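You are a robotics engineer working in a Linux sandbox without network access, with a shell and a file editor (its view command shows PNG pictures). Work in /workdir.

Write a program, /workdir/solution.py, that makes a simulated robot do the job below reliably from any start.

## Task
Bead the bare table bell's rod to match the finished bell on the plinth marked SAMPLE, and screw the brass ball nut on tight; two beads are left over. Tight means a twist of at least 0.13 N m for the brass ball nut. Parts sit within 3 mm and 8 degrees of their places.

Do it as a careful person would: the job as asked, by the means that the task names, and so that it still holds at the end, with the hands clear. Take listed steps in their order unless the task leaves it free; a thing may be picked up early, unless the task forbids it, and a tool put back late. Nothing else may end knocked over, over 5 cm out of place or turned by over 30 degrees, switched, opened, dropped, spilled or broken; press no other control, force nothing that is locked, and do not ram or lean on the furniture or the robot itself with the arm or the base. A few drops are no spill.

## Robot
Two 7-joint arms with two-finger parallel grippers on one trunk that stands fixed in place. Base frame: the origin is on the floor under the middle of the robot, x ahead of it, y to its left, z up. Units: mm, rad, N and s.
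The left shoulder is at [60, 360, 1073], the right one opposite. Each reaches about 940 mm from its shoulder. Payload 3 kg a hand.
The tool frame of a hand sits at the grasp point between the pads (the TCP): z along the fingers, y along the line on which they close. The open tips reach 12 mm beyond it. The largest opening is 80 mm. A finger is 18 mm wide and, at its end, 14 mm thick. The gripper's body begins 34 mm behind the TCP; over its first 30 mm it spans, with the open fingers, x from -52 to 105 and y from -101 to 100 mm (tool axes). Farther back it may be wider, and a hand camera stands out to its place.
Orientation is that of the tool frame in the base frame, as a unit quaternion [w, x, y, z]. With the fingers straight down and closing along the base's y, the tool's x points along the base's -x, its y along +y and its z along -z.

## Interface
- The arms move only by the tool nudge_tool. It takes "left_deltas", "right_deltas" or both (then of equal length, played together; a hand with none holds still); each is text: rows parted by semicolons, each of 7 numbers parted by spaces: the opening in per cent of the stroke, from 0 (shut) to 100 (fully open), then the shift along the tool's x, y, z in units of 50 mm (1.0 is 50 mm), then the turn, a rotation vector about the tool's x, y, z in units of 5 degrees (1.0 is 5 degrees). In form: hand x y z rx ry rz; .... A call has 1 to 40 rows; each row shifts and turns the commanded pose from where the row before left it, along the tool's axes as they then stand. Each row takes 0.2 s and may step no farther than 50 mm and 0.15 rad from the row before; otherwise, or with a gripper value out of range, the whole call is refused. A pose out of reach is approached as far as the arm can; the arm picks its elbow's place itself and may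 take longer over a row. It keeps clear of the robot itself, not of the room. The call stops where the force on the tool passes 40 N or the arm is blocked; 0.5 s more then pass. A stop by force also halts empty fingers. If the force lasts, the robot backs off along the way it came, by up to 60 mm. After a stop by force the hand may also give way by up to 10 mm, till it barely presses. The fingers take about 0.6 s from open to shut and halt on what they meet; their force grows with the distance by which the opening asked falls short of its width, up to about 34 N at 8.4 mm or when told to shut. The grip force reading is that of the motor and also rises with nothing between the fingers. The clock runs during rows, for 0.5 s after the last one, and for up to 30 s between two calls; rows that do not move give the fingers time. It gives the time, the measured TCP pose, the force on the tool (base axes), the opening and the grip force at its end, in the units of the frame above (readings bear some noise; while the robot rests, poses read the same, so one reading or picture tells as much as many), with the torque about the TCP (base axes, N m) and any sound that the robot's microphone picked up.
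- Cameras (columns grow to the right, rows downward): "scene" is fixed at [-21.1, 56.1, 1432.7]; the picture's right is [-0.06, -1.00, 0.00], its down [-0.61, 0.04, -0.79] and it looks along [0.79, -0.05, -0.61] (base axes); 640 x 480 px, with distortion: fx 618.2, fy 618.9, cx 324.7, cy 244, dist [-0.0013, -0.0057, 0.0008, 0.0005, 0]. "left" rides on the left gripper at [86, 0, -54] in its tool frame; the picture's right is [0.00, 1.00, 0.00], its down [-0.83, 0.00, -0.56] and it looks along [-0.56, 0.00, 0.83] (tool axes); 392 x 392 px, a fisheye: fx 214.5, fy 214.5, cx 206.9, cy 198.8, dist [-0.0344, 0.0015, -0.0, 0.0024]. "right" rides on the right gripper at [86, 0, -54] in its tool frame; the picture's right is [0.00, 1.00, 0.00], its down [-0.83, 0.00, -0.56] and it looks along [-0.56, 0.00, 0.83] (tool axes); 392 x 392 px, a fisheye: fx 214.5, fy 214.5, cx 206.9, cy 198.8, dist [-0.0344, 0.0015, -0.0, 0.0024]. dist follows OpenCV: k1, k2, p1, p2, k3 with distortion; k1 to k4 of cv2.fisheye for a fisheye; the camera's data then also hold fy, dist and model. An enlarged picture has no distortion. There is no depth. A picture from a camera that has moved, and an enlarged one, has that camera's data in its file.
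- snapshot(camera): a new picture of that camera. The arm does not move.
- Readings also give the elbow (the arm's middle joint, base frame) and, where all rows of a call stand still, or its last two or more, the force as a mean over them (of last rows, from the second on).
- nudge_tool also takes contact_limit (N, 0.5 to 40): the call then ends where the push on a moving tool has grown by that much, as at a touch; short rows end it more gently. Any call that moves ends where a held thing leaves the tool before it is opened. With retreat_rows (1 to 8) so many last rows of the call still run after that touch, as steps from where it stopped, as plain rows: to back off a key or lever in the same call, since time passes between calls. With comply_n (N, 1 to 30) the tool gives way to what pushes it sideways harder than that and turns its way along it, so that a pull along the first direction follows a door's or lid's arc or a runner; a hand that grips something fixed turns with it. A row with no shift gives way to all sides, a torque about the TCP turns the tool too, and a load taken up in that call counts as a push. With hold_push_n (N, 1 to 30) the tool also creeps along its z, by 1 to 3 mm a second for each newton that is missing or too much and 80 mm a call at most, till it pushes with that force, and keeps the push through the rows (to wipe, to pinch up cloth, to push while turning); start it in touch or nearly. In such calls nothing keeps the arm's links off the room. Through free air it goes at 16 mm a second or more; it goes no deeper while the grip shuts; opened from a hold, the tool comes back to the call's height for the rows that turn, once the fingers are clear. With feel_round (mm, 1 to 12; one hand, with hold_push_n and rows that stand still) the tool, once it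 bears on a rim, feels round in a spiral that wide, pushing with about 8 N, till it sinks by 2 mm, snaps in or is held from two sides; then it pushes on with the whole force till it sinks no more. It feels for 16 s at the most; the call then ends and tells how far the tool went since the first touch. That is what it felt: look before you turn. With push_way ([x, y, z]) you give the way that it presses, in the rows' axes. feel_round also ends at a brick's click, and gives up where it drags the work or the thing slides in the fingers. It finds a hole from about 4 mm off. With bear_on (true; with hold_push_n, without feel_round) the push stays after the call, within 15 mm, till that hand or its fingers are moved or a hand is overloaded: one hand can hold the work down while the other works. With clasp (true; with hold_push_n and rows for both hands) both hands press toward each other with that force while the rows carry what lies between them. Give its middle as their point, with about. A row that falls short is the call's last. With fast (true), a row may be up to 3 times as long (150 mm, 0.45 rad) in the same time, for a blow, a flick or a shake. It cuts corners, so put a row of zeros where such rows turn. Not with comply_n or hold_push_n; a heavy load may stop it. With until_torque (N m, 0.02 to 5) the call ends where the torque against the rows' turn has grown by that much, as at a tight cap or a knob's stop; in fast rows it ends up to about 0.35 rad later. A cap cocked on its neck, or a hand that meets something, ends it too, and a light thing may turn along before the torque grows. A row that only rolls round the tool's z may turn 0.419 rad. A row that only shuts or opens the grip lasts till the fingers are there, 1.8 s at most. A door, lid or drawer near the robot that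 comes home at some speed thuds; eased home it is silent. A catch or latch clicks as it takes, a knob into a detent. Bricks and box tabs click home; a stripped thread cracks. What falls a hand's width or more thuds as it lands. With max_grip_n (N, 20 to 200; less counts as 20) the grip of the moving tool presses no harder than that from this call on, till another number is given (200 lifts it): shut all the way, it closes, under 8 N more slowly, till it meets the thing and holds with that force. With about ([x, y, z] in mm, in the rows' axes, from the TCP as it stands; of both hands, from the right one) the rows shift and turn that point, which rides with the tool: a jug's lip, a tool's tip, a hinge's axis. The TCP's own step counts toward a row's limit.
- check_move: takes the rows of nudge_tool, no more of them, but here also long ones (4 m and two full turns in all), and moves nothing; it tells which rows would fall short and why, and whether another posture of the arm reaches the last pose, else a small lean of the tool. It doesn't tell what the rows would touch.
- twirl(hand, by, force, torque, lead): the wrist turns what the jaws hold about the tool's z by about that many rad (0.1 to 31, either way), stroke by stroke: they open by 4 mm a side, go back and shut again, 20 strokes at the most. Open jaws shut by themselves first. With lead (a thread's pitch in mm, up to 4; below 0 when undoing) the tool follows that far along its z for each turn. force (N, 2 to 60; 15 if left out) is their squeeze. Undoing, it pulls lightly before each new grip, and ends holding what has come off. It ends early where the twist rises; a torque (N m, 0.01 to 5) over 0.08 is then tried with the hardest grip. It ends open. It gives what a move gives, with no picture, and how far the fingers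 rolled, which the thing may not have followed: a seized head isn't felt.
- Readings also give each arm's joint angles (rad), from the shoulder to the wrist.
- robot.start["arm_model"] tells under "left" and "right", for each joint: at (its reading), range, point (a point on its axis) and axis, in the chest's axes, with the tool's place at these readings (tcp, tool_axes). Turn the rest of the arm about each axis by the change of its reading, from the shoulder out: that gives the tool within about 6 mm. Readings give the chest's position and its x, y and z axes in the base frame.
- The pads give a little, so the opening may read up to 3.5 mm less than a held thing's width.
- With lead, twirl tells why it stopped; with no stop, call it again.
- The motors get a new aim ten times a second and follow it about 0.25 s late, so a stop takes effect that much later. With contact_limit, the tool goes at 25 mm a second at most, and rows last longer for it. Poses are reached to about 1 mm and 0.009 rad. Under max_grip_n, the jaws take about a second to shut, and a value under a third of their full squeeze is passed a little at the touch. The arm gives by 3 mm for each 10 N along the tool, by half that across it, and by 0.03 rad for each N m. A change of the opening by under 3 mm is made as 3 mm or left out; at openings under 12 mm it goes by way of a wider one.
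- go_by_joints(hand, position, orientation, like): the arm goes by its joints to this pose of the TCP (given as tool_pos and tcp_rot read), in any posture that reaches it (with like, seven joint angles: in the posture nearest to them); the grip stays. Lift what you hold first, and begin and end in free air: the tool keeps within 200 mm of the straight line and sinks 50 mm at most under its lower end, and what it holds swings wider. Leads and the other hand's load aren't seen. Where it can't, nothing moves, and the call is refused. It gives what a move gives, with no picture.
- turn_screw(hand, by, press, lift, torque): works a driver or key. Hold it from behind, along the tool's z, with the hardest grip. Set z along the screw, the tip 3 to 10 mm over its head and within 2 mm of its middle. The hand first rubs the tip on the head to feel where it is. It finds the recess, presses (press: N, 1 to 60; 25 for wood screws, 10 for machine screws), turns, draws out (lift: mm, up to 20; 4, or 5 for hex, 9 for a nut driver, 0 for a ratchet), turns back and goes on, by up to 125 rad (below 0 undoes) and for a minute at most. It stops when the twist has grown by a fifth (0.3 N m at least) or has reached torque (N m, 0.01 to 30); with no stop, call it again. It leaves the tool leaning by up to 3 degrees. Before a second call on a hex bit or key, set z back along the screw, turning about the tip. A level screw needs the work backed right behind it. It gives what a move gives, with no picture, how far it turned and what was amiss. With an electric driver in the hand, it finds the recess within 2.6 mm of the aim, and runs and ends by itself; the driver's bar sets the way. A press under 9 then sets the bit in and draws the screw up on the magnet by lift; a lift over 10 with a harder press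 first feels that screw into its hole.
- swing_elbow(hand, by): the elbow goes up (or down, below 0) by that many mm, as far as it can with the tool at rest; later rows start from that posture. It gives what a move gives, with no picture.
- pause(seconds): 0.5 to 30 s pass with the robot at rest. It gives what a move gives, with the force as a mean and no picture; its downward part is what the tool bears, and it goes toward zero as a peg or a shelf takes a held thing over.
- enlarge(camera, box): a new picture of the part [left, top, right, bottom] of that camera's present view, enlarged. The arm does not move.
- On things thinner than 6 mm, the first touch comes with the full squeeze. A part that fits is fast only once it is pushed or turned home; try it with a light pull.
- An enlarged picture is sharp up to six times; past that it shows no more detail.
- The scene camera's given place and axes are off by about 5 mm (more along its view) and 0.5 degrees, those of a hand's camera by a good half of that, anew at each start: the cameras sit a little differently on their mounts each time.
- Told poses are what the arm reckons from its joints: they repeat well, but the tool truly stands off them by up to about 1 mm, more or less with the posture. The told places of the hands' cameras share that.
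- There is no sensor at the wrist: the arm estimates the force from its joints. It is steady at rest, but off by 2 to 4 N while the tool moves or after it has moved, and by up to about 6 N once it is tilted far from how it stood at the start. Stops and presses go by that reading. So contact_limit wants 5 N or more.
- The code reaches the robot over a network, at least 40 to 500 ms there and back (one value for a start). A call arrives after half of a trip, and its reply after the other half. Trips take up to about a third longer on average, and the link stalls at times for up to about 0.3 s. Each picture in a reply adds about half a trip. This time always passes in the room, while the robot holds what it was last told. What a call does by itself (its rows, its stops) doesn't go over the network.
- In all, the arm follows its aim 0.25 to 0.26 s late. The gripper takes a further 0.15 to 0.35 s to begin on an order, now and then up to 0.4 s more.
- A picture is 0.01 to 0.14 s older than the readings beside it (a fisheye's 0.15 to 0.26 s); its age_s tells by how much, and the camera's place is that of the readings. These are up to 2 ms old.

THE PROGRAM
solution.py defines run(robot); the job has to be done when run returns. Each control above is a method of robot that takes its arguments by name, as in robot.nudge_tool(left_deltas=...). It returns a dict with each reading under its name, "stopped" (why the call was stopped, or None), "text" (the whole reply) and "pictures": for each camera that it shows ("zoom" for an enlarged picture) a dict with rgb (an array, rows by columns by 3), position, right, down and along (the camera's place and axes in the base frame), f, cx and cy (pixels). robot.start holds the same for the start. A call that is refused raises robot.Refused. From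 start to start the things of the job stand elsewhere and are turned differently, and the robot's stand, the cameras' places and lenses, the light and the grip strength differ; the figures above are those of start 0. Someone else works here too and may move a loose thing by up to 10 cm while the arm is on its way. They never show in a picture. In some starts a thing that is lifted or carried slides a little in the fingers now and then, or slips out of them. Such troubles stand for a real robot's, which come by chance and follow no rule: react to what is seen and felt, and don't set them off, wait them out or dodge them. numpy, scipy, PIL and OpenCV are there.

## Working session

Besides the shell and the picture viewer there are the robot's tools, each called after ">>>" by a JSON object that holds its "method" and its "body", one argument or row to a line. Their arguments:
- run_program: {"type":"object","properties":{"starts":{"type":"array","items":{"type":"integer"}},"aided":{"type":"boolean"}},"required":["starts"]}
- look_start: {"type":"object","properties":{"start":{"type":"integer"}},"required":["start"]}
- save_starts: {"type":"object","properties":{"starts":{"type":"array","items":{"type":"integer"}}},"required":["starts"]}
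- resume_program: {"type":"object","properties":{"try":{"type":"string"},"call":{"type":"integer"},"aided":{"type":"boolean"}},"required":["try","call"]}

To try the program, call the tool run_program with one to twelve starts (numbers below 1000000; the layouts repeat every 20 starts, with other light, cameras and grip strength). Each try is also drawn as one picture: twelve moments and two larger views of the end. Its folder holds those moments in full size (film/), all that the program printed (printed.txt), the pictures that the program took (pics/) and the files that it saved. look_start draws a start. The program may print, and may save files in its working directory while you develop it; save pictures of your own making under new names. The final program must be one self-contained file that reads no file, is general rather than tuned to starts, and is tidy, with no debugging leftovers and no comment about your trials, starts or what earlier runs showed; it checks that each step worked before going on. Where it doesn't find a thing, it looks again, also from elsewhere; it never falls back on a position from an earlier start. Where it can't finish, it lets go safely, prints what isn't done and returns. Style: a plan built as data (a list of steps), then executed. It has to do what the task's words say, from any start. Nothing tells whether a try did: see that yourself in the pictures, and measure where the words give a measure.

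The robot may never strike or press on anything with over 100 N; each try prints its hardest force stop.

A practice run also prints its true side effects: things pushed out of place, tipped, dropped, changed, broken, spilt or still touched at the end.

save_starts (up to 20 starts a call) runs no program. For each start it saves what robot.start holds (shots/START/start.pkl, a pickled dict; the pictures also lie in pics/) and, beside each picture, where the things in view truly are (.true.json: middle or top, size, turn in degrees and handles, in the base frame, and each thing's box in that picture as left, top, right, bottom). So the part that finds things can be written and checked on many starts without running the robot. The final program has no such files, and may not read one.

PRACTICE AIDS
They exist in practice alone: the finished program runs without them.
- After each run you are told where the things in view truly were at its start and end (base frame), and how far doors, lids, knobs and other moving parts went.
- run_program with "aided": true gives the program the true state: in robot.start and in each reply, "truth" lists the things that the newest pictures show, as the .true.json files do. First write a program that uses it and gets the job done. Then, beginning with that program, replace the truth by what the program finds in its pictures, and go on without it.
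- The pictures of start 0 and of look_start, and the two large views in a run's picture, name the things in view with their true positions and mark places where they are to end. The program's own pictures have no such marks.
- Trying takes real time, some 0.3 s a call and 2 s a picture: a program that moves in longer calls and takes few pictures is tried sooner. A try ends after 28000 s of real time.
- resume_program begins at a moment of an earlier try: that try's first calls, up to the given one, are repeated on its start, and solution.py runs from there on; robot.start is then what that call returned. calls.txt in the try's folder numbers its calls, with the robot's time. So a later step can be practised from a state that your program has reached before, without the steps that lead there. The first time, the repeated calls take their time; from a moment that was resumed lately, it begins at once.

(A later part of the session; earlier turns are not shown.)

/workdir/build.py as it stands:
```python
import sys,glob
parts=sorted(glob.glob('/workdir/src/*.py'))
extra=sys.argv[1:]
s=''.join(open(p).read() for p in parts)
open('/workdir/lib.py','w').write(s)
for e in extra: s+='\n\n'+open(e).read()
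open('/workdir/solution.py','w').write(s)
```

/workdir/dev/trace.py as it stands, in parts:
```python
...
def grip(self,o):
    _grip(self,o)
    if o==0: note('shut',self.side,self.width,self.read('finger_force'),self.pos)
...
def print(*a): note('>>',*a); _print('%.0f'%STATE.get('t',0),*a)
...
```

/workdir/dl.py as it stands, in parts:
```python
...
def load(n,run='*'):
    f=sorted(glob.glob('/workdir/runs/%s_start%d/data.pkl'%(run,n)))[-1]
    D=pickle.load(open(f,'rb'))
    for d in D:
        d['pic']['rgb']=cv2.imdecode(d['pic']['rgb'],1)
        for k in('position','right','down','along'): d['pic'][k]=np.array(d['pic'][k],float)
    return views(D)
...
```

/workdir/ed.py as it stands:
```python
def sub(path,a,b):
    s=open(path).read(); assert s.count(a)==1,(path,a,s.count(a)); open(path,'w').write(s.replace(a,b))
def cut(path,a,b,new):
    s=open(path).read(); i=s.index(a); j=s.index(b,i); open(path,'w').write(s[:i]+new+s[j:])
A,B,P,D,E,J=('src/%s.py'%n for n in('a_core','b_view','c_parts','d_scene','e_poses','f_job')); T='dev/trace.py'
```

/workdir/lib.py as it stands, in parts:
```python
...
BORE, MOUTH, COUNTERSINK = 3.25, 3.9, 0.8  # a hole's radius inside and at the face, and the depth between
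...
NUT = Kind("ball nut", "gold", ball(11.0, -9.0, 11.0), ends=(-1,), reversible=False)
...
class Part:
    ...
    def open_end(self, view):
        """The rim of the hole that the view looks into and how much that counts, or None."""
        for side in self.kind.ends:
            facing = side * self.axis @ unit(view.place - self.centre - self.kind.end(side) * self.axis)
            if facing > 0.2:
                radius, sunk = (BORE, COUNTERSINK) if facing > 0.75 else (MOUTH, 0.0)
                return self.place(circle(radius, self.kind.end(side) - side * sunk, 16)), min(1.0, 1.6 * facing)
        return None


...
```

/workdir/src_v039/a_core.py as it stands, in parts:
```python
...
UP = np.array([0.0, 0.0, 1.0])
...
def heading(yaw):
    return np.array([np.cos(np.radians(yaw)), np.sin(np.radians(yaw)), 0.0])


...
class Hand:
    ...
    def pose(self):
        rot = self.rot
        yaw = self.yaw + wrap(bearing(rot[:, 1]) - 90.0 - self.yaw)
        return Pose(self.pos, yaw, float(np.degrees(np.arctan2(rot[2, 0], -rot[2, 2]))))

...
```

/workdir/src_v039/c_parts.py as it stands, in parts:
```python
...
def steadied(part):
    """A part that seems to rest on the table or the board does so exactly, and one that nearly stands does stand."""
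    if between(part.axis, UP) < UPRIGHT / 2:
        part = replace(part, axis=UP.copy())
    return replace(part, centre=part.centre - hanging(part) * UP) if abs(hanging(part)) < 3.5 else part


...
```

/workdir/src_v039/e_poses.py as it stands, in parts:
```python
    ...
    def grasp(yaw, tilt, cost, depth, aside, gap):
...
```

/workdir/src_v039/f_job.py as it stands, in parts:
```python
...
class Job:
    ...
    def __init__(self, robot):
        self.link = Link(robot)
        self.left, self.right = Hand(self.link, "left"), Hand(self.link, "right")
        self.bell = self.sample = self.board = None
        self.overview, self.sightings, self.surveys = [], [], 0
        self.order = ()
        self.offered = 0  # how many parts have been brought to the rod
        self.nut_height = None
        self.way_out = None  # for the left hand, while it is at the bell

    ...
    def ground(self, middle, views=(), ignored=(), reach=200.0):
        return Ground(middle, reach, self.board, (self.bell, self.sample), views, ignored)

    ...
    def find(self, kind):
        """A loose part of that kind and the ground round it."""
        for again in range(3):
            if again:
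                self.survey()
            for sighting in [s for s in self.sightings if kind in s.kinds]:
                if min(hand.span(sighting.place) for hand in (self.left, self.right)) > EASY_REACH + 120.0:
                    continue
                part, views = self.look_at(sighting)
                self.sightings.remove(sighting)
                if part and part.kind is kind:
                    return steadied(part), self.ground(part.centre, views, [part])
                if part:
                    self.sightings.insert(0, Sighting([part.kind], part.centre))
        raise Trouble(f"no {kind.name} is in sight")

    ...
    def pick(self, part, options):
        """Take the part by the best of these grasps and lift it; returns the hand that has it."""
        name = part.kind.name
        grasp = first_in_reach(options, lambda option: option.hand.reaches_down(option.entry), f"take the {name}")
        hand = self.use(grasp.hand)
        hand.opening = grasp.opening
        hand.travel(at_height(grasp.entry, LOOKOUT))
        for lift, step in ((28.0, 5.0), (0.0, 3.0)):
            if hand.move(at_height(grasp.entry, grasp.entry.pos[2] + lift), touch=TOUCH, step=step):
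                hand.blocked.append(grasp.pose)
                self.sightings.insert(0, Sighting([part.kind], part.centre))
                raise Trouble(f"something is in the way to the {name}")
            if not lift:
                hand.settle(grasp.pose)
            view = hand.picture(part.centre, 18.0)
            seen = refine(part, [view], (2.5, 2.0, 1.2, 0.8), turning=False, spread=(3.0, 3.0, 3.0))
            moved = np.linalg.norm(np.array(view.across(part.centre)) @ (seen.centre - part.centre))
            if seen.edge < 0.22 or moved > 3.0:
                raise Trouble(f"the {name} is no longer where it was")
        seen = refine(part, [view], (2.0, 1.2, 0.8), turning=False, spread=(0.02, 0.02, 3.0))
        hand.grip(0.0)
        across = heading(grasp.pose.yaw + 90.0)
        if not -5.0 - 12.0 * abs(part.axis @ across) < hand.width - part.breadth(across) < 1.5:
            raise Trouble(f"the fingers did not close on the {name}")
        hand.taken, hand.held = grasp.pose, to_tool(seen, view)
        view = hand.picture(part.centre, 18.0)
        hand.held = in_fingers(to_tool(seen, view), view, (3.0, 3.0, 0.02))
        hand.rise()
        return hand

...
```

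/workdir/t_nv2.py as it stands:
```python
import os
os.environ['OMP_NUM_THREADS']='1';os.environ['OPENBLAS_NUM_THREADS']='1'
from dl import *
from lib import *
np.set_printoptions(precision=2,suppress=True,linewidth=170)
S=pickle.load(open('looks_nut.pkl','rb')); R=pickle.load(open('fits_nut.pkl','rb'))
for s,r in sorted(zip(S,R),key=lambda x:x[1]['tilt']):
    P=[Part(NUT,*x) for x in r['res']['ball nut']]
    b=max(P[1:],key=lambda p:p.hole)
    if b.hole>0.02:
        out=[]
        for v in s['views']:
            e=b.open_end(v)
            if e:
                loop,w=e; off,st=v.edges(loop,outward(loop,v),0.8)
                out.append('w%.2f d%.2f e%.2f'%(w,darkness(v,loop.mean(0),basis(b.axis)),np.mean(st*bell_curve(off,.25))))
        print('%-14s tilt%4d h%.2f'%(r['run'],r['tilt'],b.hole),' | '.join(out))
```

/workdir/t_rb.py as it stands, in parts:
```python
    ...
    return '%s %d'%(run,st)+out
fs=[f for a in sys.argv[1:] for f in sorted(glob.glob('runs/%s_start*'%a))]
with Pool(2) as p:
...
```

```bash
cd /workdir && cp fits_nut.pkl fits_nut_old.pkl && python3 - <<'EOF'
from ed import *
sub(P,'''                radius, sunk = (BORE, COUNTERSINK) if facing > 0.75 else (MOUTH, 0.0)
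''','''                radius, sunk = (BORE, COUNTERSINK) if facing > 0.75 else (MOUTH, 0.0)
                if self.kind is NUT:  # the rim of its flat shows better, and no shadow on the ball looks like it
                    radius, sunk = NUT.profile[0][0], 0.0
''')
EOF
python3 build.py && cat > t_add.py <<'EOF'
from dl import *
from lib import *
S=pickle.load(open('looks_nut.pkl','rb'))
if not any(s['run'].startswith('038') for s in S):
    D=load(63,'038'); i=0
    while i+5<len(D):
        if all(D[i+k]['tag']=='look_at' for k in range(6)):
            vs=[D[i+k]['v'] for k in(0,2,4)]; T=[t for k in(0,2,4) for t in D[i+k]['truth'] or [] if 'nut' in t['name']]
            S.append(dict(run='038_63#%d'%i,hand=D[i]['hand'],t=T[0],views=vs)); i+=6
        else: i+=1
    pickle.dump(S,open('looks_nut.pkl','wb'))
print(len(S))
EOF
python3 t_add.py && time python3 t_f2.py nut && N=8 python3 t_f3.py nut && python3 t_nv2.py
```

```text
181
nut standing 122 wrong 2 margin pct [-0.04  0.07  0.09  0.12] kind margin [0.12 0.21 0.3 ] dz -1.7 sd 0.5 xy 0.8
   038_63#23l     tilt  0 m-0.04 stand e0.76 h0.00 hang0.7 | bad lean130 e0.74 h0.09 hang-1.3
   028_21#24r     tilt  0 m-0.01 stand e0.70 h0.00 hang0.7 | bad lean29 e0.73 h0.00 hang-1.2
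   028_23#36l     tilt  0 m0.01 stand e0.73 h0.00 hang-2.0 | bad lean86 e0.81 h0.00 hang-4.0
   034_76#694r    tilt  0 m0.04 stand e0.81 h0.00 hang0.3 | bad lean16 e0.81 h0.00 hang-1.1
   028_25#185r    tilt  0 m0.05 stand e0.90 h0.00 hang-3.0 | bad lean54 e0.92 h0.00 hang-5.0
   037_72#159r    tilt  0 m0.06 stand e0.83 h0.00 hang-0.5 | bad lean119 e0.86 h0.06 hang-2.3
   028_23#56l     tilt  0 m0.06 stand e0.75 h0.00 hang-1.5 | bad lean85 e0.82 h0.00 hang-3.5
   024_6#24r      tilt  0 m0.06 stand e0.84 h0.00 hang0.3 | bad lean24 e0.86 h0.00 hang-1.5
nut tilted 59 wrong 5 margin pct [-1.88  0.    0.03  0.05] kind margin [0.17 0.22 0.36] dz 0.1 sd 0.6 xy 1.3
   034_70#299r    tilt147 m-1.88 stand e0.88 h0.00 hang1.1 | bad lean58 e0.88 h0.00 hang-1.0
   038_63#83r     tilt147 m-1.84 stand e0.81 h0.00 hang1.3 | bad lean30 e0.84 h0.00 hang-0.7
   038_63#97r     tilt147 m-0.08 stand e0.78 h0.00 hang1.4 | bad lean82 e0.80 h0.00 hang-0.5
   038_63#71r     tilt 94 m-0.04 stand e0.76 h0.00 hang1.4 | bad lean115 e0.81 h0.04 hang-0.4
   032_69#103r    tilt 94 m-0.03 stand e0.78 h0.00 hang2.5 | bad lean114 e0.81 h0.06 hang0.7
   034_75#365r    tilt160 m0.00 stand e0.87 h0.00 hang1.6 | bad lean34 e0.87 h0.00 hang-0.4
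   033_41#148r    tilt 42 m0.00 stand e0.85 h0.00 hang1.6 | bad lean12 e0.86 h0.00 hang0.5
   038_63#35r     tilt 43 m0.01 stand e0.77 h0.00 hang1.0 | bad lean67 e0.79 h0.00 hang-0.9
028_23#36l     tilt   0 h0.06 w1.00 d0.91 e0.28 | w0.70 d0.27 e0.39 | w1.00 d0.56 e0.12
028_23#76l     tilt   0 h0.06 w1.00 d0.69 e0.14 | w0.68 d0.24 e0.44 | w1.00 d0.79 e0.30
028_23#102l    tilt   0 h0.07 w1.00 d0.75 e0.08 | w0.68 d0.21 e0.47 | w1.00 d0.87 e0.32
028_23#122l    tilt   0 h0.09 w1.00 d1.00 e0.08 | w0.43 d0.35 e0.55 | w0.90 d1.00 e0.18
028_23#142l    tilt   0 h0.08 w1.00 d0.87 e0.05 | w0.66 d0.45 e0.54 | w1.00 d0.77 e0.17
028_23#182l    tilt   0 h0.03 w1.00 d0.60 e0.09 | w0.68 d0.14 e0.44 | w1.00 d0.75 e0.26
028_32#24r     tilt   0 h0.05 w0.38 d0.29 e0.45 | w1.00 d0.62 e0.33 | w0.77 d0.62 e0.30
028_33#18r     tilt   0 h0.05 w0.61 d0.47 e0.52 | w1.00 d0.53 e0.33 | w0.51 d0.50 e0.50
028_33#57r     tilt   0 h0.03 w0.68 d0.41 e0.30 | w1.00 d0.56 e0.15 | w0.61 d0.42 e0.48
028_33#224r    tilt   0 h0.03 w0.64 d0.36 e0.47 | w1.00 d0.54 e0.24 | w0.71 d0.40 e0.41
031_43#168l    tilt   0 h0.07 w1.00 d0.74 e0.14 | w0.58 d0.08 e0.43 | w1.00 d1.00 e0.21
031_43#175l    tilt   0 h0.05 w1.00 d0.72 e0.38 | w0.55 d0.13 e0.43 | w1.00 d0.68 e0.14
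031_43#182l    tilt   0 h0.05 w1.00 d0.58 e0.37 | w0.55 d0.30 e0.45 | w1.00 d0.55 e0.17
031_52#24r     tilt   0 h0.05 w0.34 d0.24 e0.36 | w1.00 d0.61 e0.29 | w0.70 d0.62 e0.38
031_52#159r    tilt   0 h0.05 w0.74 d0.66 e0.43 | w1.00 d0.63 e0.31 | w0.34 d0.26 e0.40
031_53#18r     tilt   0 h0.04 w0.69 d0.74 e0.28 | w1.00 d0.50 e0.25 | w0.57 d0.16 e0.35
031_53#183r    tilt   0 h0.06 w0.64 d0.49 e0.42 | w1.00 d0.69 e0.24 | w0.68 d0.41 e0.49
032_60#85r     tilt   0 h0.05 w0.69 d0.70 e0.35 | w1.00 d0.64 e0.28 | w0.36 d0.10 e0.47
032_60#117r    tilt   0 h0.05 w0.39 d0.11 e0.43 | w1.00 d0.58 e0.30 | w0.70 d0.76 e0.24
032_60#152r    tilt   0 h0.06 w0.78 d0.67 e0.35 | w1.00 d0.65 e0.35 | w0.33 d-0.01 e0.46
032_60#181r    tilt   0 h0.05 w0.38 d0.05 e0.42 | w1.00 d0.66 e0.29 | w0.75 d0.66 e0.40
037_63#141l    tilt   0 h0.05 w1.00 d0.67 e0.10 | w0.68 d0.13 e0.42 | w1.00 d0.86 e0.24
037_63#148l    tilt   0 h0.05 w1.00 d0.88 e0.30 | w0.68 d0.10 e0.44 | w1.00 d0.63 e0.08
037_63#155l    tilt   0 h0.06 w1.00 d0.80 e0.27 | w0.61 d0.15 e0.43 | w1.00 d0.85 e0.11
037_63#169l    tilt   0 h0.06 w1.00 d0.68 e0.25 | w0.58 d0.25 e0.44 | w1.00 d0.65 e0.39
037_63#176l    tilt   0 h0.06 w1.00 d0.60 e0.39 | w0.56 d0.31 e0.45 | w1.00 d0.65 e0.18
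037_72#24r     tilt   0 h0.07 w0.38 d0.30 e0.47 | w1.00 d0.64 e0.37 | w0.72 d0.60 e0.39
037_72#159r    tilt   0 h0.06 w0.79 d0.78 e0.33 | w1.00 d0.58 e0.38 | w0.35 d0.22 e0.42
037_73#426r    tilt   0 h0.04 w0.62 d0.39 e0.35 | w1.00 d0.57 e0.29 | w0.59 d0.51 e0.38
038_63#23l     tilt   0 h0.09 w1.00 d1.00 e0.20 | w0.53 d0.18 e0.51 | w1.00 d0.89 e0.09
032_69#103r    tilt  94 h0.06 w1.00 d1.00 e0.24
038_63#71r     tilt  94 h0.04 w0.33 d-0.04 e0.34 | w1.00 d1.00 e0.22
034_76#575r    tilt 108 h0.11 w0.91 d1.00 e0.74
034_75#440r    tilt 120 h0.18 w0.68 d1.00 e0.72 | w1.00 d1.00 e0.69
032_69#147r    tilt 134 h0.22 w0.59 d0.01 e0.76 | w1.00 d1.00 e0.67 | w1.00 d1.00 e0.47
034_70#314r    tilt 134 h0.07 w1.00 d0.08 e0.42 | w0.67 d0.85 e0.56 | w1.00 d0.73 e0.31
034_76#634r    tilt 134 h0.28 w1.00 d1.00 e0.67 | w0.77 d1.00 e0.74 | w0.77 d1.00 e0.85
032_64#98r     tilt 147 h0.36 w1.00 d1.00 e0.75 | w1.00 d1.00 e0.88 | w1.00 d1.00 e0.77
032_69#91r     tilt 147 h0.08 w1.00 d0.49 e0.46 | w0.63 d0.82 e0.55 | w1.00 d0.19 e0.47
032_69#159r    tilt 147 h0.35 w1.00 d1.00 e0.69 | w0.98 d1.00 e0.89 | w1.00 d1.00 e0.74
033_41#73r     tilt 147 h0.35 w1.00 d1.00 e0.85 | w1.00 d1.00 e0.70 | w1.00 d1.00 e0.49
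033_41#114r    tilt 147 h0.34 w1.00 d1.00 e0.63 | w1.00 d1.00 e0.75 | w1.00 d1.00 e0.67
033_41#179r    tilt 147 h0.32 w1.00 d0.89 e0.89 | w1.00 d1.00 e0.58 | w1.00 d1.00 e0.62
033_41#241r    tilt 147 h0.13 w1.00 d1.00 e0.18 | w1.00 d1.00 e0.26 | w1.00 d0.54 e0.17
034_76#619r    tilt 147 h0.29 w1.00 d0.83 e0.50 | w1.00 d1.00 e0.62 | w0.95 d1.00 e0.75
032_67#71r     tilt 160 h0.19 w1.00 d1.00 e0.51 | w1.00 d1.00 e0.50 | w1.00 d-0.34 e0.78
034_75#308r    tilt 160 h0.28 w1.00 d0.84 e0.57 | w1.00 d1.00 e0.50 | w1.00 d1.00 e0.53
034_75#323r    tilt 160 h0.24 w1.00 d0.18 e0.67 | w1.00 d0.98 e0.58 | w1.00 d1.00 e0.55
034_75#395r    tilt 160 h0.19 w1.00 d-0.27 e0.52 | w1.00 d1.00 e0.72 | w1.00 d1.00 e0.39
034_75#425r    tilt 160 h0.33 w1.00 d1.00 e0.51 | w1.00 d1.00 e0.64 | w1.00 d1.00 e0.84
034_77#278r    tilt 160 h0.30 w1.00 d1.00 e0.76 | w1.00 d1.00 e0.47 | w1.00 d1.00 e0.65
034_77#309r    tilt 160 h0.30 w1.00 d1.00 e0.47 | w1.00 d1.00 e0.51 | w1.00 d0.98 e0.68
034_77#334r    tilt 160 h0.30 w1.00 d1.00 e0.51 | w1.00 d1.00 e0.52 | w1.00 d1.00 e0.64
038_63#47r     tilt 160 h0.11 w1.00 d1.00 e0.21 | w1.00 d1.00 e0.43 | w1.00 d-0.06 e0.35
038_63#59r     tilt 160 h0.30 w1.00 d1.00 e0.52 | w1.00 d1.00 e0.61 | w1.00 d1.00 e0.37
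032_64#74r     tilt 173 h0.27 w1.00 d1.00 e0.70 | w1.00 d1.00 e0.38 | w1.00 d1.00 e0.49
032_64#86r     tilt 173 h0.30 w1.00 d0.79 e0.73 | w1.00 d1.00 e0.70 | w1.00 d0.95 e0.61
032_64#62r     tilt 180 h0.20 w1.00 d0.75 e0.68 | w1.00 d0.67 e0.36 | w1.00 d0.90 e0.36
034_75#293r    tilt 180 h0.18 w1.00 d0.18 e0.27 | w1.00 d1.00 e0.31 | w1.00 d1.00 e0.68
real	1m57.650s
user	3m43.545s
sys	0m4.521s
```

```bash
cd /workdir && cp src_v039/c_parts.py src/c_parts.py && python3 - <<'EOF'
from ed import *
sub(J,'''        self.offered = 0  # how many parts have been brought to the rod
''','''        self.handled = set()  # the kinds that have been in the fingers
        self.offered = 0  # how many parts have been brought to the rod
''')
sub(J,'''                if part and part.kind is kind:
                    return steadied(part), self.ground(part.centre, views, [part])
''','''                if part and part.kind is kind:
                    if kind is NUT and kind not in self.handled and part.hole < 0.15:
                        part.axis = UP.copy()  # its hole shows plainly from no side, so it stands on it
                    return steadied(part), self.ground(part.centre, views, [part])
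''')
sub(J,'''        hand.grip(0.0)
        across = heading(grasp.pose.yaw + 90.0)
''','''        hand.grip(0.0)
        self.handled.add(part.kind)
        across = heading(grasp.pose.yaw + 90.0)
''')
EOF
python3 build.py dev/trace.py && cat src/d_scene.py
```

```text
# ---------------------------------------------------------------- where the hands' cameras really sit

PADS = CAMERA_AXES.T @ ([2.0, 0.0, -3.0] - CAMERA_PLACE)  # the point between the open pads, in the camera's axes


def pad_edges(view, side):
    """Two edges of an open finger's black pad, each as points and its direction, in the base frame."""
    run = np.linspace(0.0, 1.0, 10)[:, None]
    lines = (([9.0, 49.0, -4.0], [0.0, 0.0, 11.0]), ([-7.0, 47.0, -7.0], [14.0, 0.0, 0.0]))
    return [(view.tool_pos + (np.multiply(first, [1, side, 1]) + run * way) @ view.tool_rot.T, view.tool_rot @ way)
            for first, way in lines]


def camera_shift(views):
    """The camera's shift, and its turn about the line to the pads, by a view of each open finger; or None."""
    edges = []
    for side, view in zip((-1, 1), views):
        for points, way in pad_edges(view, side):
            normals = unit(np.cross(points - view.place, way))
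            edges.append((view, points, normals * np.sign(side * normals[0] @ view.tool_rot[:, 1])))
    steps = np.arange(-12.0, 12.1, 0.8)
    shifts = np.stack(np.meshgrid(steps, steps, steps), axis=-1).reshape(-1, 1, 3)
    fits = 0.0
    for view, points, normals in edges:
        pad, finger = (view.sample(view.tones, points + out * normals - shifts)[..., 0] for out in (-0.9, 0.9))
        fits = fits + (np.minimum(finger - pad, 0.35) - 0.3 * pad).mean(axis=1)
    shift = shifts[np.argmax(fits), 0]
    line, roll = views[0].told_axes @ unit(PADS), 0.0
    for reach in (1.5, 0.8, 0.5, 0.4):
        blocks = []
        for view, points, normals in edges:
            swing = np.cross(line, points - view.place)
            rows = np.column_stack([normals, np.sum(normals * swing, axis=1)])
            blocks.append((rows, *view.edges(points - shift - roll * swing, normals, reach)))
        step = solve(blocks, [5.0, 5.0, 5.0, 0.05])
        shift, roll = shift - step[:3], roll - step[3]
    if min(np.median(block[2]) for block in blocks) < 0.5 or max(np.median(abs(block[1])) for block in blocks) > 0.25:
        return None
    return np.concatenate([views[0].told_axes.T @ shift, roll * unit(PADS)])


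def camera_mount(views, bead, by_pads):
    """The camera's whole shift and turn, by what the pads told and views of a standing bead from all round; or None."""
    parts = [refine(Part(bead.kind, spot_near(bead.kind, [view], bead.centre, 18.0)[0]), [view], (2.0, 1.2, 0.8, 0.8),
                    turning=False, spread=(5.0, 5.0, 0.02)) for view in views]
    seen = [view.pixels(part.centre) for view, part in zip(views, parts)]

    def mount(turn):
        return np.concatenate([by_pads[:3] - np.cross(turn, PADS), turn])

    def misses(unknown):
        turn, centre = unknown[:3], at(unknown[3:], bead.centre[2])
        for view in views:
            view.remount(mount(turn))
        return np.concatenate([(view.pixels(centre) - uv) * np.linalg.norm(centre - view.place) / view.f
                               for view, uv in zip(views, seen)] + [20.0 * turn, [(turn - by_pads[3:]) @ PADS]])

    best = least_squares(misses, [0.0, 0.0, 0.0, *bead.centre[:2]])
    if min(part.edge for part in parts) < 0.5 or min(part.hole for part in parts) < 0.07 or abs(best.fun).max() > 0.45:
        return None
    return mount(best.x[:3])


# ---------------------------------------------------------------- what stands on the table

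FIELD = (np.array([580.0, 0.0, 0.0]), 440.0)  # middle and half side of the square that is searched
BOARD_SIDE, FELT_SIDE = 165.0, 158.0
PLINTH_TOP = TABLE + 26.0
BELL = ((38.0, 0.0), (37.0, 3.0), (32.5, 10.0), (28.0, 17.0), (25.3, 28.0), (23.3, 42.0), (20.0, 49.0), (12.0, 54.0))
BELL_BODY = Kind("bell", "gold", BELL, ends=())
BELL_HEIGHT = 56.0
BEADED_BELL = BELL + tuple((13.0, z) for z in np.linspace(BELL_HEIGHT, 164.0, 13))
ROD_TIP = TABLE + 151.0


def covers(profile, foot, points, view, margin):
    """Whether the view shows a turned body that stands at foot where the points appear."""
    sight, offset = view.place - points, points - foot
    return np.any([np.linalg.norm(offset[..., :2] + sight[..., :2] / sight[..., 2:] * (z - offset[..., 2:]), axis=-1)
                   < radius + margin for radius, z in profile], axis=0)


def coloured(views, colour, points):
    """Those of the points at which some view has that colour."""
    found = [view.shows(points) & (view.sample(cv2.blur(view.colours[colour], (11, 11)), points) > 0.3)
             for view in views]
    return points[np.any(found, axis=0)]


def peaks(points, scores, least, spacing):
    """The best points with their scores, best first, no two nearer than spacing."""
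    found = []
    while len(points) and scores.max() >= least:
        best = np.argmax(scores)
        found.append((points[best], float(scores[best])))
        others = np.linalg.norm((points - points[best])[:, :2], axis=1) > spacing
        points, scores = points[others], scores[others]
    return found


def bell_scores(views, feet):
    """How well a bell on each of these places suits the views, taken together."""
    def gold(points, shown):
        total = sum(view.sample(view.colours["gold"], points) * seen for view, seen in zip(views, shown))
        return total.sum(axis=1) / np.maximum(np.sum(shown, axis=(0, 2)), 1)

    inside = feet[:, None] + np.concatenate([circle(34.0, 2.0, 16), circle(19.0, 42.0, 8)])
    around = feet[:, None] + np.concatenate([circle(42.0, 0.0, 24), circle(28.0, 42.0, 12)])
    shown = [view.shows(inside) for view in views]
    beside = [view.shows(around) & ~covers(BELL, feet[:, None], around, view, 2.0) for view in views]
    return (gold(inside, shown) - gold(around, beside)) * ramp(np.any(shown, axis=0).mean(axis=1), 0.4, 0.9)


def bell_foot(views, guess):
    """Where a bell near the guess stands, by its outline."""
    bell = Part(BELL_BODY, guess)
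    views = [view for view in views if view.shows(bell.place(BELL_BODY.skin)).mean() > 0.25]
    return refine(bell, views, (6.0, 4.0, 2.5, 1.5), False, (5.0, 5.0, 0.02)).centre if views else guess


def bell_peaks(views, middle, reach):
    """Places near the middle, and at its height, where a bell may stand, with their scores."""
    feet = coloured(views, "gold", grid(middle + 25.0 * UP, reach, 4.0)) - 25.0 * UP
    return [(bell_foot(views, foot), score) for foot, score in peaks(feet, bell_scores(views, feet), 0.35, 60.0)]


def find_bells(views):
    """The feet of the bell on the table and of the one on the plinth, or None."""
    low, high = (bell_peaks(views, at(FIELD[0], z), FIELD[1]) for z in (TABLE, PLINTH_TOP))
    pairs = [(a[1] + b[1], a[0], b[0]) for a in low for b in high if apart(a[0], b[0]) > 75.0]
    return max(pairs, key=lambda pair: pair[0])[1:] if pairs else None


def find_board(views):
    """The felt board's corners, or None."""
    cells = grid(at(FIELD[0], BOARD_TOP), FIELD[1], 1.5)
    cells = cells.reshape(2 * (round(np.sqrt(len(cells))),) + (3,))
    shown = [view.shows(cells) for view in views]
    felt = sum(view.sample(view.colours["felt"], cells) * seen for view, seen in zip(views, shown))
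    mask = (felt > 0.45 * np.maximum(sum(shown), 1)).astype(np.uint8)
    count, labels, sizes, _ = cv2.connectedComponentsWithStats(cv2.morphologyEx(mask, cv2.MORPH_OPEN, np.ones((5, 5))))
    if count < 2:
        return None
    largest = labels == 1 + np.argmax(sizes[1:, cv2.CC_STAT_AREA])
    middle, sides, turn = cv2.minAreaRect(cells[largest][:, :2].astype(np.float32))
    if abs(np.subtract(sides, FELT_SIDE)).max() >= 12.0:
        return None
    return cv2.boxPoints((middle, (BOARD_SIDE, BOARD_SIDE), turn))


@dataclass(eq=False)
class Sighting:
    """A place where a part of one of these kinds seems to lie."""
    kinds: list
    place: np.ndarray
    score: float = 1.0


def sight_parts(views, bells):
    """Whatever looks like a loose part in the views, likeliest first."""
    sightings = []
    for colour in dict.fromkeys(kind.colour for kind in KINDS):
        kinds = [kind for kind in KINDS if kind.colour == colour]
        points = np.concatenate([coloured(views, colour, grid(at(FIELD[0], z), FIELD[1], 2.5))
                                 for z in TABLE + np.array([6.0, 11.0, 16.0, 22.0])])
        hidden = np.any([[covers(BEADED_BELL, foot, points, view, 2.0) for view in views] for foot in bells], axis=0)
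        shown = np.array([view.shows(points, 12) for view in views]) & ~hidden
        scores = [sum(view.spot(kind, points) * seen for view, seen in zip(views, shown)) for kind in kinds]
        found = peaks(points, np.max(scores, axis=0) / (shown.sum(axis=0) + 0.5), 0.22, 17.0)
        sightings += [Sighting(kinds, place, score) for place, score in found[:2 + 2 * len(kinds)]]
    return sorted(sightings, key=lambda sighting: -sighting.score)


def find_rod(views, guess, bare):
    """The rod's tip, by the outline of so much of its length, or None."""
    rod = Part(Kind("rod", "white", ((2.45, -bare), (2.45, -1.0), (1.5, 0.0)), ends=()), at(guess, ROD_TIP))

    def covered(points, _):
        return points[:, 2] < ROD_TIP - bare + 0.5

    shifts, scores = np.concatenate([grid(rise * UP, 6.0, 0.3) for rise in np.linspace(-2.5, 1.5, 9)]), 0.0
    for view in views:
        loop = rod.outline(view)
        normals = outward(loop, view)[~covered(loop, view)]
        points = loop[~covered(loop, view)] + shifts[:, None]
        steps = np.linalg.norm(view.sample(view.tones, points + 0.3 * normals)
                               - view.sample(view.tones, points - 0.3 * normals), axis=-1)
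        scores = scores + (steps / (steps + 0.1)).mean(axis=1)
    rod.centre = rod.centre + shifts[np.argmax(scores)]
    rod = refine(rod, views, (0.6, 0.5), turning=False, spread=(1.0, 1.0, 1.0), hidden=covered)
    return rod.centre if rod.edge > 0.45 else None


def stacked(kinds, foot):
    """Such parts as they sit on the rod of a bell, from the bottom up."""
    bases = accumulate((kind.height for kind in kinds), initial=foot[2] + BELL_HEIGHT)
    return [Part(kind, at(foot, base + kind.foot)) for kind, base in zip(kinds, bases)]


def lower_limb(kind, z, view, foot):
    """The height on the rod in front of which the view has the lowest rim of a part whose middle is at z."""
    slope = (view.place[2] - z) / apart(view.place, foot)
    return z + min(height - slope * radius for radius, height in kind.profile)


def band(view, foot, colour, low, high):
    """How far the view has the colour in front of the rod between two heights."""
    points = lattice((0, 0), (-3.5, 3.5), (low, max(high, low + 1.0)), 1.0)
    points = at(foot, 0.0) + points[:, 1:2] * heading(bearing(view.place - foot) + 90.0) + points[:, 2:] * UP
    return float(view.sample(view.colours[colour], points).mean())


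def read_beads(views, foot):
    """The likeliest order of the beads under a finished bell's nut, and how well its least likely bead shows."""
    @cache
    def showing(kind, base, upper):
        spans = [(lower_limb(kind, base + kind.foot, view, foot),
                  lower_limb(upper, base + kind.height + upper.foot, view, foot)) for view in views]
        return np.mean([band(view, foot, kind.colour, *span) for view, span in zip(views, spans)])

    def showings(order):
        bases = accumulate((kind.height for kind in order), initial=foot[2] + BELL_HEIGHT)
        return list(map(showing, order, bases, (*order[1:], NUT)))

    best = max(dict.fromkeys(permutations(BEADS, THREADED)), key=lambda order: sum(showings(order)))
    return best, min(showings(best))


# ---------------------------------------------------------------- keeping the hands clear

CLUTTER = 24  # the height that counts for the unknown things near the parts
BODY = np.concatenate([lattice((-30, 30), (-101, 101), (-100, -34), 16.0),  # palm
                       lattice((-52, -27), (-15, 15), (-88, -46), 10.0),  # box under the palm
                       lattice((30, 95), (-13, 13), (-73, -48), 13.0),  # camera
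                       lattice((95, 112), (-13, 13), (-90, -60), 13.0),
                       *(circle(50.0, z, 18) for z in range(-110, -250, -20))])  # wrist


@cache
def fingers(shut, opened):
    """Points of the fingers and of the space that they sweep between two openings."""
    tip = lattice((-9, 9), (shut / 2, opened / 2 + 14), (-6, FINGER_TIP), 4.5)
    link = lattice((-10, 10), (opened / 2 + 2, opened / 2 + 14), (-34, -6), 7.0)
    link[:, 1] += 0.7 * (-6 - link[:, 2])
    return np.concatenate([points * [1, side, 1] for points in (tip, link) for side in (-1, 1)])


def bare_pixels(view, bells, ignored):
    """1 where the view shows table, felt or one of the ignored parts, 0 where it shows a bell, and -1 elsewhere."""
    def wipe(image, points):
        if view.shows(points).any():
            corners = np.round(np.clip(view.pixels(points), -1e4, 1e4)).astype(np.int32)
            cv2.fillConvexPoly(image, cv2.convexHull(corners), 0)

    other = (view.colours["wood"] + view.colours["felt"] < 0.5).astype(np.uint8)
    for part in ignored:
        unhidden = view.sample(view.colours[part.kind.colour], part.place(0.9 * part.kind.skin)) > 0.3
        wipe(other, part.place(part.kind.skin[unhidden]))
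    speck = cv2.getStructuringElement(cv2.MORPH_ELLIPSE, (2 * round(2.0 * view.f / (view.place[2] - TABLE)) + 1,) * 2)
    bare = 1.0 - 2.0 * cv2.morphologyEx(other, cv2.MORPH_OPEN, speck).astype(np.float32)
    for foot, rims in product(bells, pairwise(BEADED_BELL)):
        wipe(bare, foot + np.concatenate([circle(radius + 3.0, z, 24) for radius, z in rims]))
    return bare


class Ground:
    """A map of heights round a place: table, board, bells and whatever else the views cannot see past."""
    CELLS = 401

    def __init__(self, middle, reach, board, bells, views=(), ignored=()):
        self.pitch, self.corner = 2 * reach / (self.CELLS - 1), middle[:2] - reach
        self.tops = (at(bells[0], ROD_TIP), bells[1] + BEADED_BELL[-1][1] * UP)
        cells = grid(at(middle, 0.0), reach, self.pitch).reshape(self.CELLS, self.CELLS, 3)
        self.floor = np.full(cells.shape[:2], TABLE)
        cv2.fillConvexPoly(self.floor, np.round(16 * (board - self.corner)[:, ::-1] / self.pitch).astype(np.int32),
                           BOARD_TOP, shift=4)
        self.heights = self.floor.copy()
        images = [bare_pixels(view, bells, ignored) for view in views]
        for rise in range(4, CLUTTER + 1, 4) if views else ():
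            points = cells + (self.floor + rise)[..., None] * UP
            bare = np.array([view.sample(image, points) * view.shows(points) for view, image in zip(views, images)])
            filled = (bare.min(axis=0) < 0) & (bare.max(axis=0) <= 0)
            self.heights = np.where(filled, self.floor + rise + 1, self.heights)
        for foot in bells:
            distance = np.linalg.norm((cells - foot)[..., :2], axis=-1)
            for (radius, _), (_, z) in pairwise(BEADED_BELL):
                self.heights = np.maximum(self.heights, (distance <= radius) * (foot[2] + z))
        self.levels = np.unique(self.heights)
        gaps = [cv2.distanceTransform((self.heights < level).astype(np.uint8), cv2.DIST_L2, 5) for level in self.levels]
        self.gaps = np.array([*gaps, np.full(cells.shape[:2], reach)]) * self.pitch

    def cell(self, points):
        return tuple(np.clip(np.round((points[..., :2] - self.corner) / self.pitch), 0, self.CELLS - 1).astype(int).T)

    def gap(self, points):
        """The least distance sideways from the points to what stands as high as they; below 0 where they touch it."""
        gaps = self.gaps[np.searchsorted(self.levels, points[:, 2] - 1.0, "right"), *self.cell(points)]
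        return float(gaps.min() - 10.0 * np.mean(gaps == 0))

    def room(self, pose, points=BODY):
        """The gap round these points of a hand in that pose."""
        return self.gap(pose.pos + points @ attitude(pose.yaw, pose.tilt).T)

    def allows(self, hand, pose):
        """Whether the arm is long enough for that pose, and its wrist and its hand's body are clear in it."""
        balls = hand.wrist(pose)
        gap = min(np.linalg.norm(np.maximum(balls - top + 13.0 * UP, [-np.inf, -np.inf, 0.0]), axis=1).min()
                  for top in self.tops)
        return hand.stretch(pose) < ARM_LENGTH and min(gap - 13.0 - WRIST_RADIUS, self.room(pose)) > 4.0
```

```bash
cd /workdir && python3 build.py && python3 -m py_compile solution.py && awk 'length>120' solution.py | wc -l
```

```text
0
```

>>> {"method": "run_program", "body": {
  "starts": [103,113,101,102,111,112]
}}

```text
start 103: the program ran to its end; ended at 1468 s after 898 calls; force stops 0; side effects: none; picture: runs/040_start103/film.png
truly, at the start (base frame, mm): bare table bell middle [618.0, -58.0, 835.0], turned -80.0 degrees; brass collar middle [492.0, -73.0, 765.0], turned 139.0 degrees; large red bead middle [708.0, 145.0, 772.0], turned -16.0 degrees; white disc bead middle [593.0, 266.0, 765.0], turned -86.0 degrees; teal faceted bead middle [625.0, 109.0, 778.0], turned -159.0 degrees; white disc bead middle [637.0, 65.0, 773.0], turned -94.0 degrees; small yellow bead middle [493.0, -13.0, 767.0], turned 28.0 degrees; brass ball nut middle [732.0, 85.0, 770.0], turned -53.0 degrees; finished sample bell middle [561.0, -178.0, 868.0], turned -79.0 degrees; sample plinth middle [561.0, -178.0, 773.0], turned -79.0 degrees; purple faceted bead middle [591.0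, 176.0, 778.0], turned -94.0 degrees; small blue bead middle [530.0, 72.0, 775.0], turned -94.0 degrees; green bead board middle [587.0, 122.0, 764.0], turned -94.0 degrees; trinket dish middle [755.0, -95.0, 772.0], turned -90.0 degrees; gift tag middle [780.0, -212.0, 760.0], turned 0.0 degrees; kitchen scale tare button middle [744.0, 125.0, 779.0], slid to -0.0 (shut 0.0, open 2.0)
truly, at the end (base frame, mm): bare table bell middle [620.0, -56.0, 835.0], turned -95.0 degrees; brass collar middle [620.0, -56.0, 821.0], turned 35.0 degrees; large red bead middle [619.0, -56.0, 837.0], turned -131.0 degrees; white disc bead middle [620.0, -56.0, 883.0], turned -15.0 degrees; teal faceted bead middle [620.0, -56.0, 868.0], turned -81.0 degrees; white disc bead middle [619.0, -56.0, 853.0], turned -90.0 degrees; small yellow bead middle [620.0, -56.0, 895.0], turned 107.0 degrees; brass ball nut middle [620.0, -56.0, 913.0], turned 71.0 degrees; finished sample bell middle [561.0, -178.0, 868.0], turned -79.0 degrees
truly, parts that move: kitchen scale tare button slides from 0 (shut) to 2 (open) mm: -0 at the start, -0 to -0 on the way, -0 at the end
The sample has, from the bottom: brass collar, red bead, white disc, teal bead, white disc, yellow bead
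thread bead 2: the red bead is no longer where it was
The bell is beaded like the sample and its nut is tight.

start 113: the program ran to its end; ended at 1642 s after 1075 calls; force stops 0; side effects: none; picture: runs/040_start113/film.png
truly, at the start (base frame, mm): bare table bell middle [526.0, -7.0, 835.0], turned -19.0 degrees; brass collar middle [608.0, 56.0, 770.0], turned -90.0 degrees; large red bead middle [554.0, 322.0, 771.0], turned 4.0 degrees; white disc bead middle [646.0, 255.0, 765.0], turned -82.0 degrees; teal faceted bead middle [612.0, 147.0, 778.0], turned -90.0 degrees; white disc bead middle [640.0, 95.0, 773.0], turned -135.0 degrees; small yellow bead middle [463.0, 111.0, 769.0], turned 63.0 degrees; brass ball nut middle [626.0, -34.0, 770.0], turned -170.0 degrees; finished sample bell middle [595.0, -130.0, 868.0], turned -104.0 degrees; small blue bead middle [521.0, 91.0, 775.0], turned -90.0 degrees; sample plinth middle [595.0, -130.0, 773.0], turned -104.0 degrees; purple faceted bead middle [575.0, 199.0, 778.0], turned -90.0 degrees; green bead board middle [575.0, 145.0, 764.0], turned -90.0 degrees
truly, at the end (base frame, mm): bare table bell middle [528.0, -6.0, 835.0], turned -31.0 degrees; brass collar middle [528.0, -6.0, 821.0], turned 61.0 degrees; large red bead middle [527.0, -6.0, 837.0], turned -8.0 degrees; white disc bead middle [527.0, -6.0, 883.0], turned -5.0 degrees; teal faceted bead middle [527.0, -6.0, 868.0], turned -3.0 degrees; white disc bead middle [528.0, -6.0, 853.0], turned -43.0 degrees; small yellow bead middle [528.0, -6.0, 895.0], turned -131.0 degrees; brass ball nut middle [528.0, -6.0, 913.0], turned -166.0 degrees; magnifying glass middle [795.0, -600.0, 959.0], turned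 -86.0 degrees
truly, parts that move: kitchen scale tare button slides from 0 (shut) to 2 (open) mm: -0 at the start, -0 to -0 on the way, -0 at the end; cleaner start key slides from 0 (shut) to 2 (open) mm: -0 at the start, -0 to -0 on the way, -0 at the end
The sample has, from the bottom: brass collar, red bead, white disc, teal bead, white disc, yellow bead
thread bead 5: the white disc is no longer where it was
The bell is beaded like the sample and its nut is tight.

start 101: the program ran to its end; ended at 1212 s after 798 calls; force stops 0; side effects: none; picture: runs/040_start101/film.png
truly, at the start (base frame, mm): bare table bell middle [545.0, -209.0, 835.0], turned -2.0 degrees; brass collar middle [582.0, 65.0, 765.0], turned -33.0 degrees; large red bead middle [676.0, 56.0, 771.0], turned -41.0 degrees; white disc bead middle [478.0, 75.0, 765.0], turned 37.0 degrees; teal faceted bead middle [712.0, -77.0, 770.0], turned -78.0 degrees; white disc bead middle [653.0, -137.0, 773.0], turned -34.0 degrees; small yellow bead middle [521.0, -55.0, 775.0], turned -90.0 degrees; brass ball nut middle [474.0, -85.0, 770.0], turned 40.0 degrees; finished sample bell middle [598.0, -351.0, 868.0], turned -93.0 degrees; sample plinth middle [598.0, -351.0, 773.0], turned -93.0 degrees; purple faceted bead middle [575.0, -1.0, 778.0], turned -90.0 degrees; green bead board middle [575.0, -55.0, 764.0], turned -90.0 degrees; small blue bead middle [521.0, -109.0, 775.0], turned -90.0 degrees; trinket dish middle [755.0, -245.0, 772.0], turned -90.0 degrees; kitchen scale tare button middle [744.0, -25.0, 779.0], slid to -0.0 (shut 0.0, open 2.0); gift tag middle [780.0, -362.0, 760.0], turned 0.0 degrees
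truly, at the end (base frame, mm): bare table bell middle [546.0, -208.0, 835.0], turned -1.0 degrees; brass collar middle [546.0, -208.0, 821.0], turned -161.0 degrees; large red bead middle [546.0, -208.0, 837.0], turned 26.0 degrees; white disc bead middle [546.0, -208.0, 883.0], turned 113.0 degrees; teal faceted bead middle [546.0, -208.0, 868.0], turned -119.0 degrees; white disc bead middle [546.0, -208.0, 853.0], turned 47.0 degrees; small yellow bead middle [546.0, -208.0, 895.0], turned -4.0 degrees; brass ball nut middle [546.0, -208.0, 913.0], turned -129.0 degrees; finished sample bell middle [598.0, -351.0, 868.0], turned -93.0 degrees; sample plinth middle [598.0, -351.0, 773.0], turned -93.0 degrees
truly, parts that move: kitchen scale tare button slides from 0 (shut) to 2 (open) mm: -0 at the start, -0 to -0 on the way, -0 at the end
The sample has, from the bottom: brass collar, red bead, white disc, teal bead, white disc, yellow bead
The bell is beaded like the sample and its nut is tight.

start 102: the program ran to its end; ended at 1139 s after 737 calls; force stops 0; side effects: none; picture: runs/040_start102/film.png
truly, at the start (base frame, mm): bare table bell middle [424.0, -172.0, 835.0], turned -15.0 degrees; brass collar middle [537.0, -193.0, 765.0], turned 180.0 degrees; large red bead middle [508.0, 149.0, 771.0], turned -26.0 degrees; white disc bead middle [379.0, 126.0, 765.0], turned 150.0 degrees; teal faceted bead middle [586.0, 28.0, 770.0], turned -127.0 degrees; white disc bead middle [564.0, -61.0, 773.0], turned 15.0 degrees; small yellow bead middle [429.0, 8.0, 775.0], turned -91.0 degrees; brass ball nut middle [460.0, 175.0, 770.0], turned -128.0 degrees; purple faceted bead middle [484.0, 61.0, 778.0], turned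 -91.0 degrees; kitchen scale tare button middle [644.0, 25.0, 779.0], slid to -0.0 (shut 0.0, open 2.0); finished sample bell middle [500.0, -285.0, 868.0], turned -93.0 degrees; kitchen scale middle [730.0, 80.0, 769.0], turned -90.0 degrees; green bead board middle [483.0, 7.0, 764.0], turned -91.0 degrees; bangle middle [810.0, 215.0, 762.0], turned -90.0 degrees; brass ring middle [795.0, 285.0, 762.0], turned -90.0 degrees; trinket dish middle [655.0, -75.0, 772.0], turned -90.0 degrees
truly, at the end (base frame, mm): bare table bell middle [425.0, -169.0, 835.0], turned -26.0 degrees; brass collar middle [424.0, -169.0, 821.0], turned 77.0 degrees; large red bead middle [424.0, -169.0, 837.0], turned 47.0 degrees; white disc bead middle [424.0, -169.0, 883.0], turned -133.0 degrees; teal faceted bead middle [424.0, -169.0, 868.0], turned -8.0 degrees; white disc bead middle [424.0, -169.0, 853.0], turned 102.0 degrees; small yellow bead middle [424.0, -169.0, 895.0], turned -1.0 degrees; brass ball nut middle [425.0, -169.0, 913.0], turned -141.0 degrees; finished sample bell middle [500.0, -285.0, 868.0], turned -93.0 degrees; sample plinth middle [500.0, -285.0, 773.0], turned -93.0 degrees; magnifying glass middle [695.0, -750.0, 959.0], turned -86.0 degrees
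truly, parts that move: kitchen scale tare button slides from 0 (shut) to 2 (open) mm: -0 at the start, -0 to -0 on the way, -0 at the end; cleaner start key slides from 0 (shut) to 2 (open) mm: -0 at the start, -0 to -0 on the way, -0 at the end; ink pad lid turns from 0 (shut) to 180 (open) degrees: 180 at the start, 180 to 180 on the way, 180 at the end
The sample has, from the bottom: brass collar, red bead, white disc, teal bead, white disc, yellow bead
The bell is beaded like the sample and its nut is tight.

start 111: the program ran to its end; ended at 1386 s after 859 calls; force stops 0; side effects: none; picture: runs/040_start111/film.png
truly, at the start (base frame, mm): bare table bell middle [650.0, -73.0, 835.0], turned -73.0 degrees; brass collar middle [559.0, 44.0, 765.0], turned -128.0 degrees; large red bead middle [781.0, 217.0, 771.0], turned 49.0 degrees; white disc bead middle [621.0, 149.0, 773.0], turned -90.0 degrees; teal faceted bead middle [786.0, 121.0, 770.0], turned -68.0 degrees; white disc bead middle [763.0, 25.0, 769.0], turned -99.0 degrees; small yellow bead middle [621.0, 95.0, 775.0], turned -90.0 degrees; brass ball nut middle [685.0, 19.0, 778.0], turned 119.0 degrees; finished sample bell middle [624.0, -194.0, 868.0], turned -92.0 degrees; sample plinth middle [624.0, -194.0, 773.0], turned -92.0 degrees; purple faceted bead middle [675.0, 149.0, 778.0], turned -90.0 degrees; green bead board middle [675.0, 95.0, 764.0], turned -90.0 degrees; small blue bead middle [621.0, 41.0, 775.0], turned -90.0 degrees
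truly, at the end (base frame, mm): bare table bell middle [651.0, -71.0, 835.0], turned -79.0 degrees; brass collar middle [651.0, -71.0, 821.0], turned 114.0 degrees; large red bead middle [651.0, -71.0, 837.0], turned 48.0 degrees; white disc bead middle [651.0, -71.0, 853.0], turned -10.0 degrees; teal faceted bead middle [651.0, -71.0, 868.0], turned -2.0 degrees; white disc bead middle [651.0, -71.0, 883.0], turned 38.0 degrees; small yellow bead middle [651.0, -71.0, 895.0], turned -5.0 degrees; brass ball nut middle [651.0, -71.0, 913.0], turned -72.0 degrees
truly, parts that move: kitchen scale tare button slides from 0 (shut) to 2 (open) mm: -0 at the start, -0 to -0 on the way, -0 at the end
The sample has, from the bottom: brass collar, red bead, white disc, teal bead, white disc, yellow bead
thread bead 4: the teal bead is no longer where it was
The bell is beaded like the sample and its nut is tight.

start 112: the program ran to its end; ended at 1301 s after 896 calls; force stops 0; side effects: none; picture: runs/040_start112/film.png
truly, at the start (base frame, mm): bare table bell middle [736.0, -161.0, 835.0], turned -79.0 degrees; brass collar middle [622.0, 148.0, 765.0], turned 21.0 degrees; large red bead middle [712.0, 129.0, 771.0], turned 140.0 degrees; white disc bead middle [568.0, 66.0, 765.0], turned 173.0 degrees; teal faceted bead middle [777.0, 11.0, 770.0], turned 171.0 degrees; white disc bead middle [763.0, -62.0, 770.0], turned 126.0 degrees; small yellow bead middle [621.0, -5.0, 775.0], turned -90.0 degrees; brass ball nut middle [645.0, -214.0, 770.0], turned 26.0 degrees; finished sample bell middle [665.0, -299.0, 868.0], turned -99.0 degrees; sample plinth middle [665.0, -299.0, 773.0], turned -99.0 degrees; small blue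 bead middle [621.0, -59.0, 775.0], turned -90.0 degrees; purple faceted bead middle [675.0, 49.0, 778.0], turned -90.0 degrees; green bead board middle [675.0, -5.0, 764.0], turned -90.0 degrees; trinket dish middle [855.0, -195.0, 772.0], turned -90.0 degrees
truly, at the end (base frame, mm): bare table bell middle [736.0, -162.0, 835.0], turned -87.0 degrees; brass collar middle [736.0, -162.0, 821.0], turned 93.0 degrees; large red bead middle [736.0, -162.0, 837.0], turned 138.0 degrees; white disc bead middle [736.0, -162.0, 853.0], turned -113.0 degrees; teal faceted bead middle [736.0, -161.0, 868.0], turned -96.0 degrees; white disc bead middle [736.0, -162.0, 883.0], turned -15.0 degrees; small yellow bead middle [736.0, -161.0, 895.0], turned -11.0 degrees; brass ball nut middle [736.0, -162.0, 913.0], turned 145.0 degrees; finished sample bell middle [665.0, -299.0, 868.0], turned -99.0 degrees
truly, parts that move: kitchen scale tare button slides from 0 (shut) to 2 (open) mm: -0 at the start, -0 to -0 on the way, -0 at the end; cleaner start key slides from 0 (shut) to 2 (open) mm: -0 at the start, -0 to -0 on the way, -0 at the end
The sample has, from the bottom: brass collar, red bead, white disc, teal bead, white disc, yellow bead
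The bell is beaded like the sample and its nut is tight.
```

```bash
cd /workdir && cmp solution.py runs/040_start103/solution.py && echo same && cp solution.py solution_v040.py && rm -rf src_v040 && cp -r src src_v040 && for s in 103 113 101 102 111 112; do echo == $s; grep -i twirl runs/040_start$s/calls.txt | tail -4 | cut -c1-330; done; ls runs/040_start103/pics | tail -8
```

```text
same
== 103
858 1367.7 s twirl
860 1387.1 s twirl
862 1401.6 s twirl
864 1415.6 s twirl
== 113
1027 1531.0 s twirl
1029 1549.0 s twirl
1032 1564.4 s twirl
1035 1579.7 s twirl
== 101
758 1119.7 s twirl
760 1137.0 s twirl
762 1150.8 s twirl
764 1164.7 s twirl
== 102
695 1038.1 s twirl
697 1056.3 s twirl
699 1071.1 s twirl
701 1086.0 s twirl
== 111
815 1287.2 s twirl
817 1302.8 s twirl
821 1318.7 s twirl
823 1333.8 s twirl
== 112
848 1201.7 s twirl
851 1219.1 s twirl
853 1233.3 s twirl
855 1247.7 s twirl
944_zoom.json
944_zoom.png
948_zoom.json
948_zoom.png
952_zoom.json
952_zoom.png
956_zoom.json
956_zoom.png
```

```bash
cd /workdir && cat > t_end.py <<'EOF'
"""t_end.py RUN : the last look at the sample and at the finished bell, for each start"""
import sys,glob,cv2,numpy as np
rows=[]
for d in sorted(glob.glob('runs/%s_start*'%sys.argv[1])):
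    P=sorted(glob.glob(d+'/pics/*_zoom.png'),key=lambda f:int(f.split('/')[-1].split('_')[0]))
    ims=[cv2.resize(cv2.imread(f),(300,300),interpolation=cv2.INTER_AREA) for f in (P[16],P[-2])]
    cv2.putText(ims[0],d.split('start')[1]+' sample',(3,16),0,.55,(0,0,255),2); cv2.putText(ims[1],'end',(3,16),0,.55,(0,0,255),2)
    rows.append(np.hstack(ims))
if len(rows)%2: rows.append(0*rows[0])
cv2.imwrite('v/m.png',np.vstack([np.hstack(rows[i:i+2]) for i in range(0,len(rows),2)]))
EOF
python3 t_end.py 040
```

```text
(no output)
```

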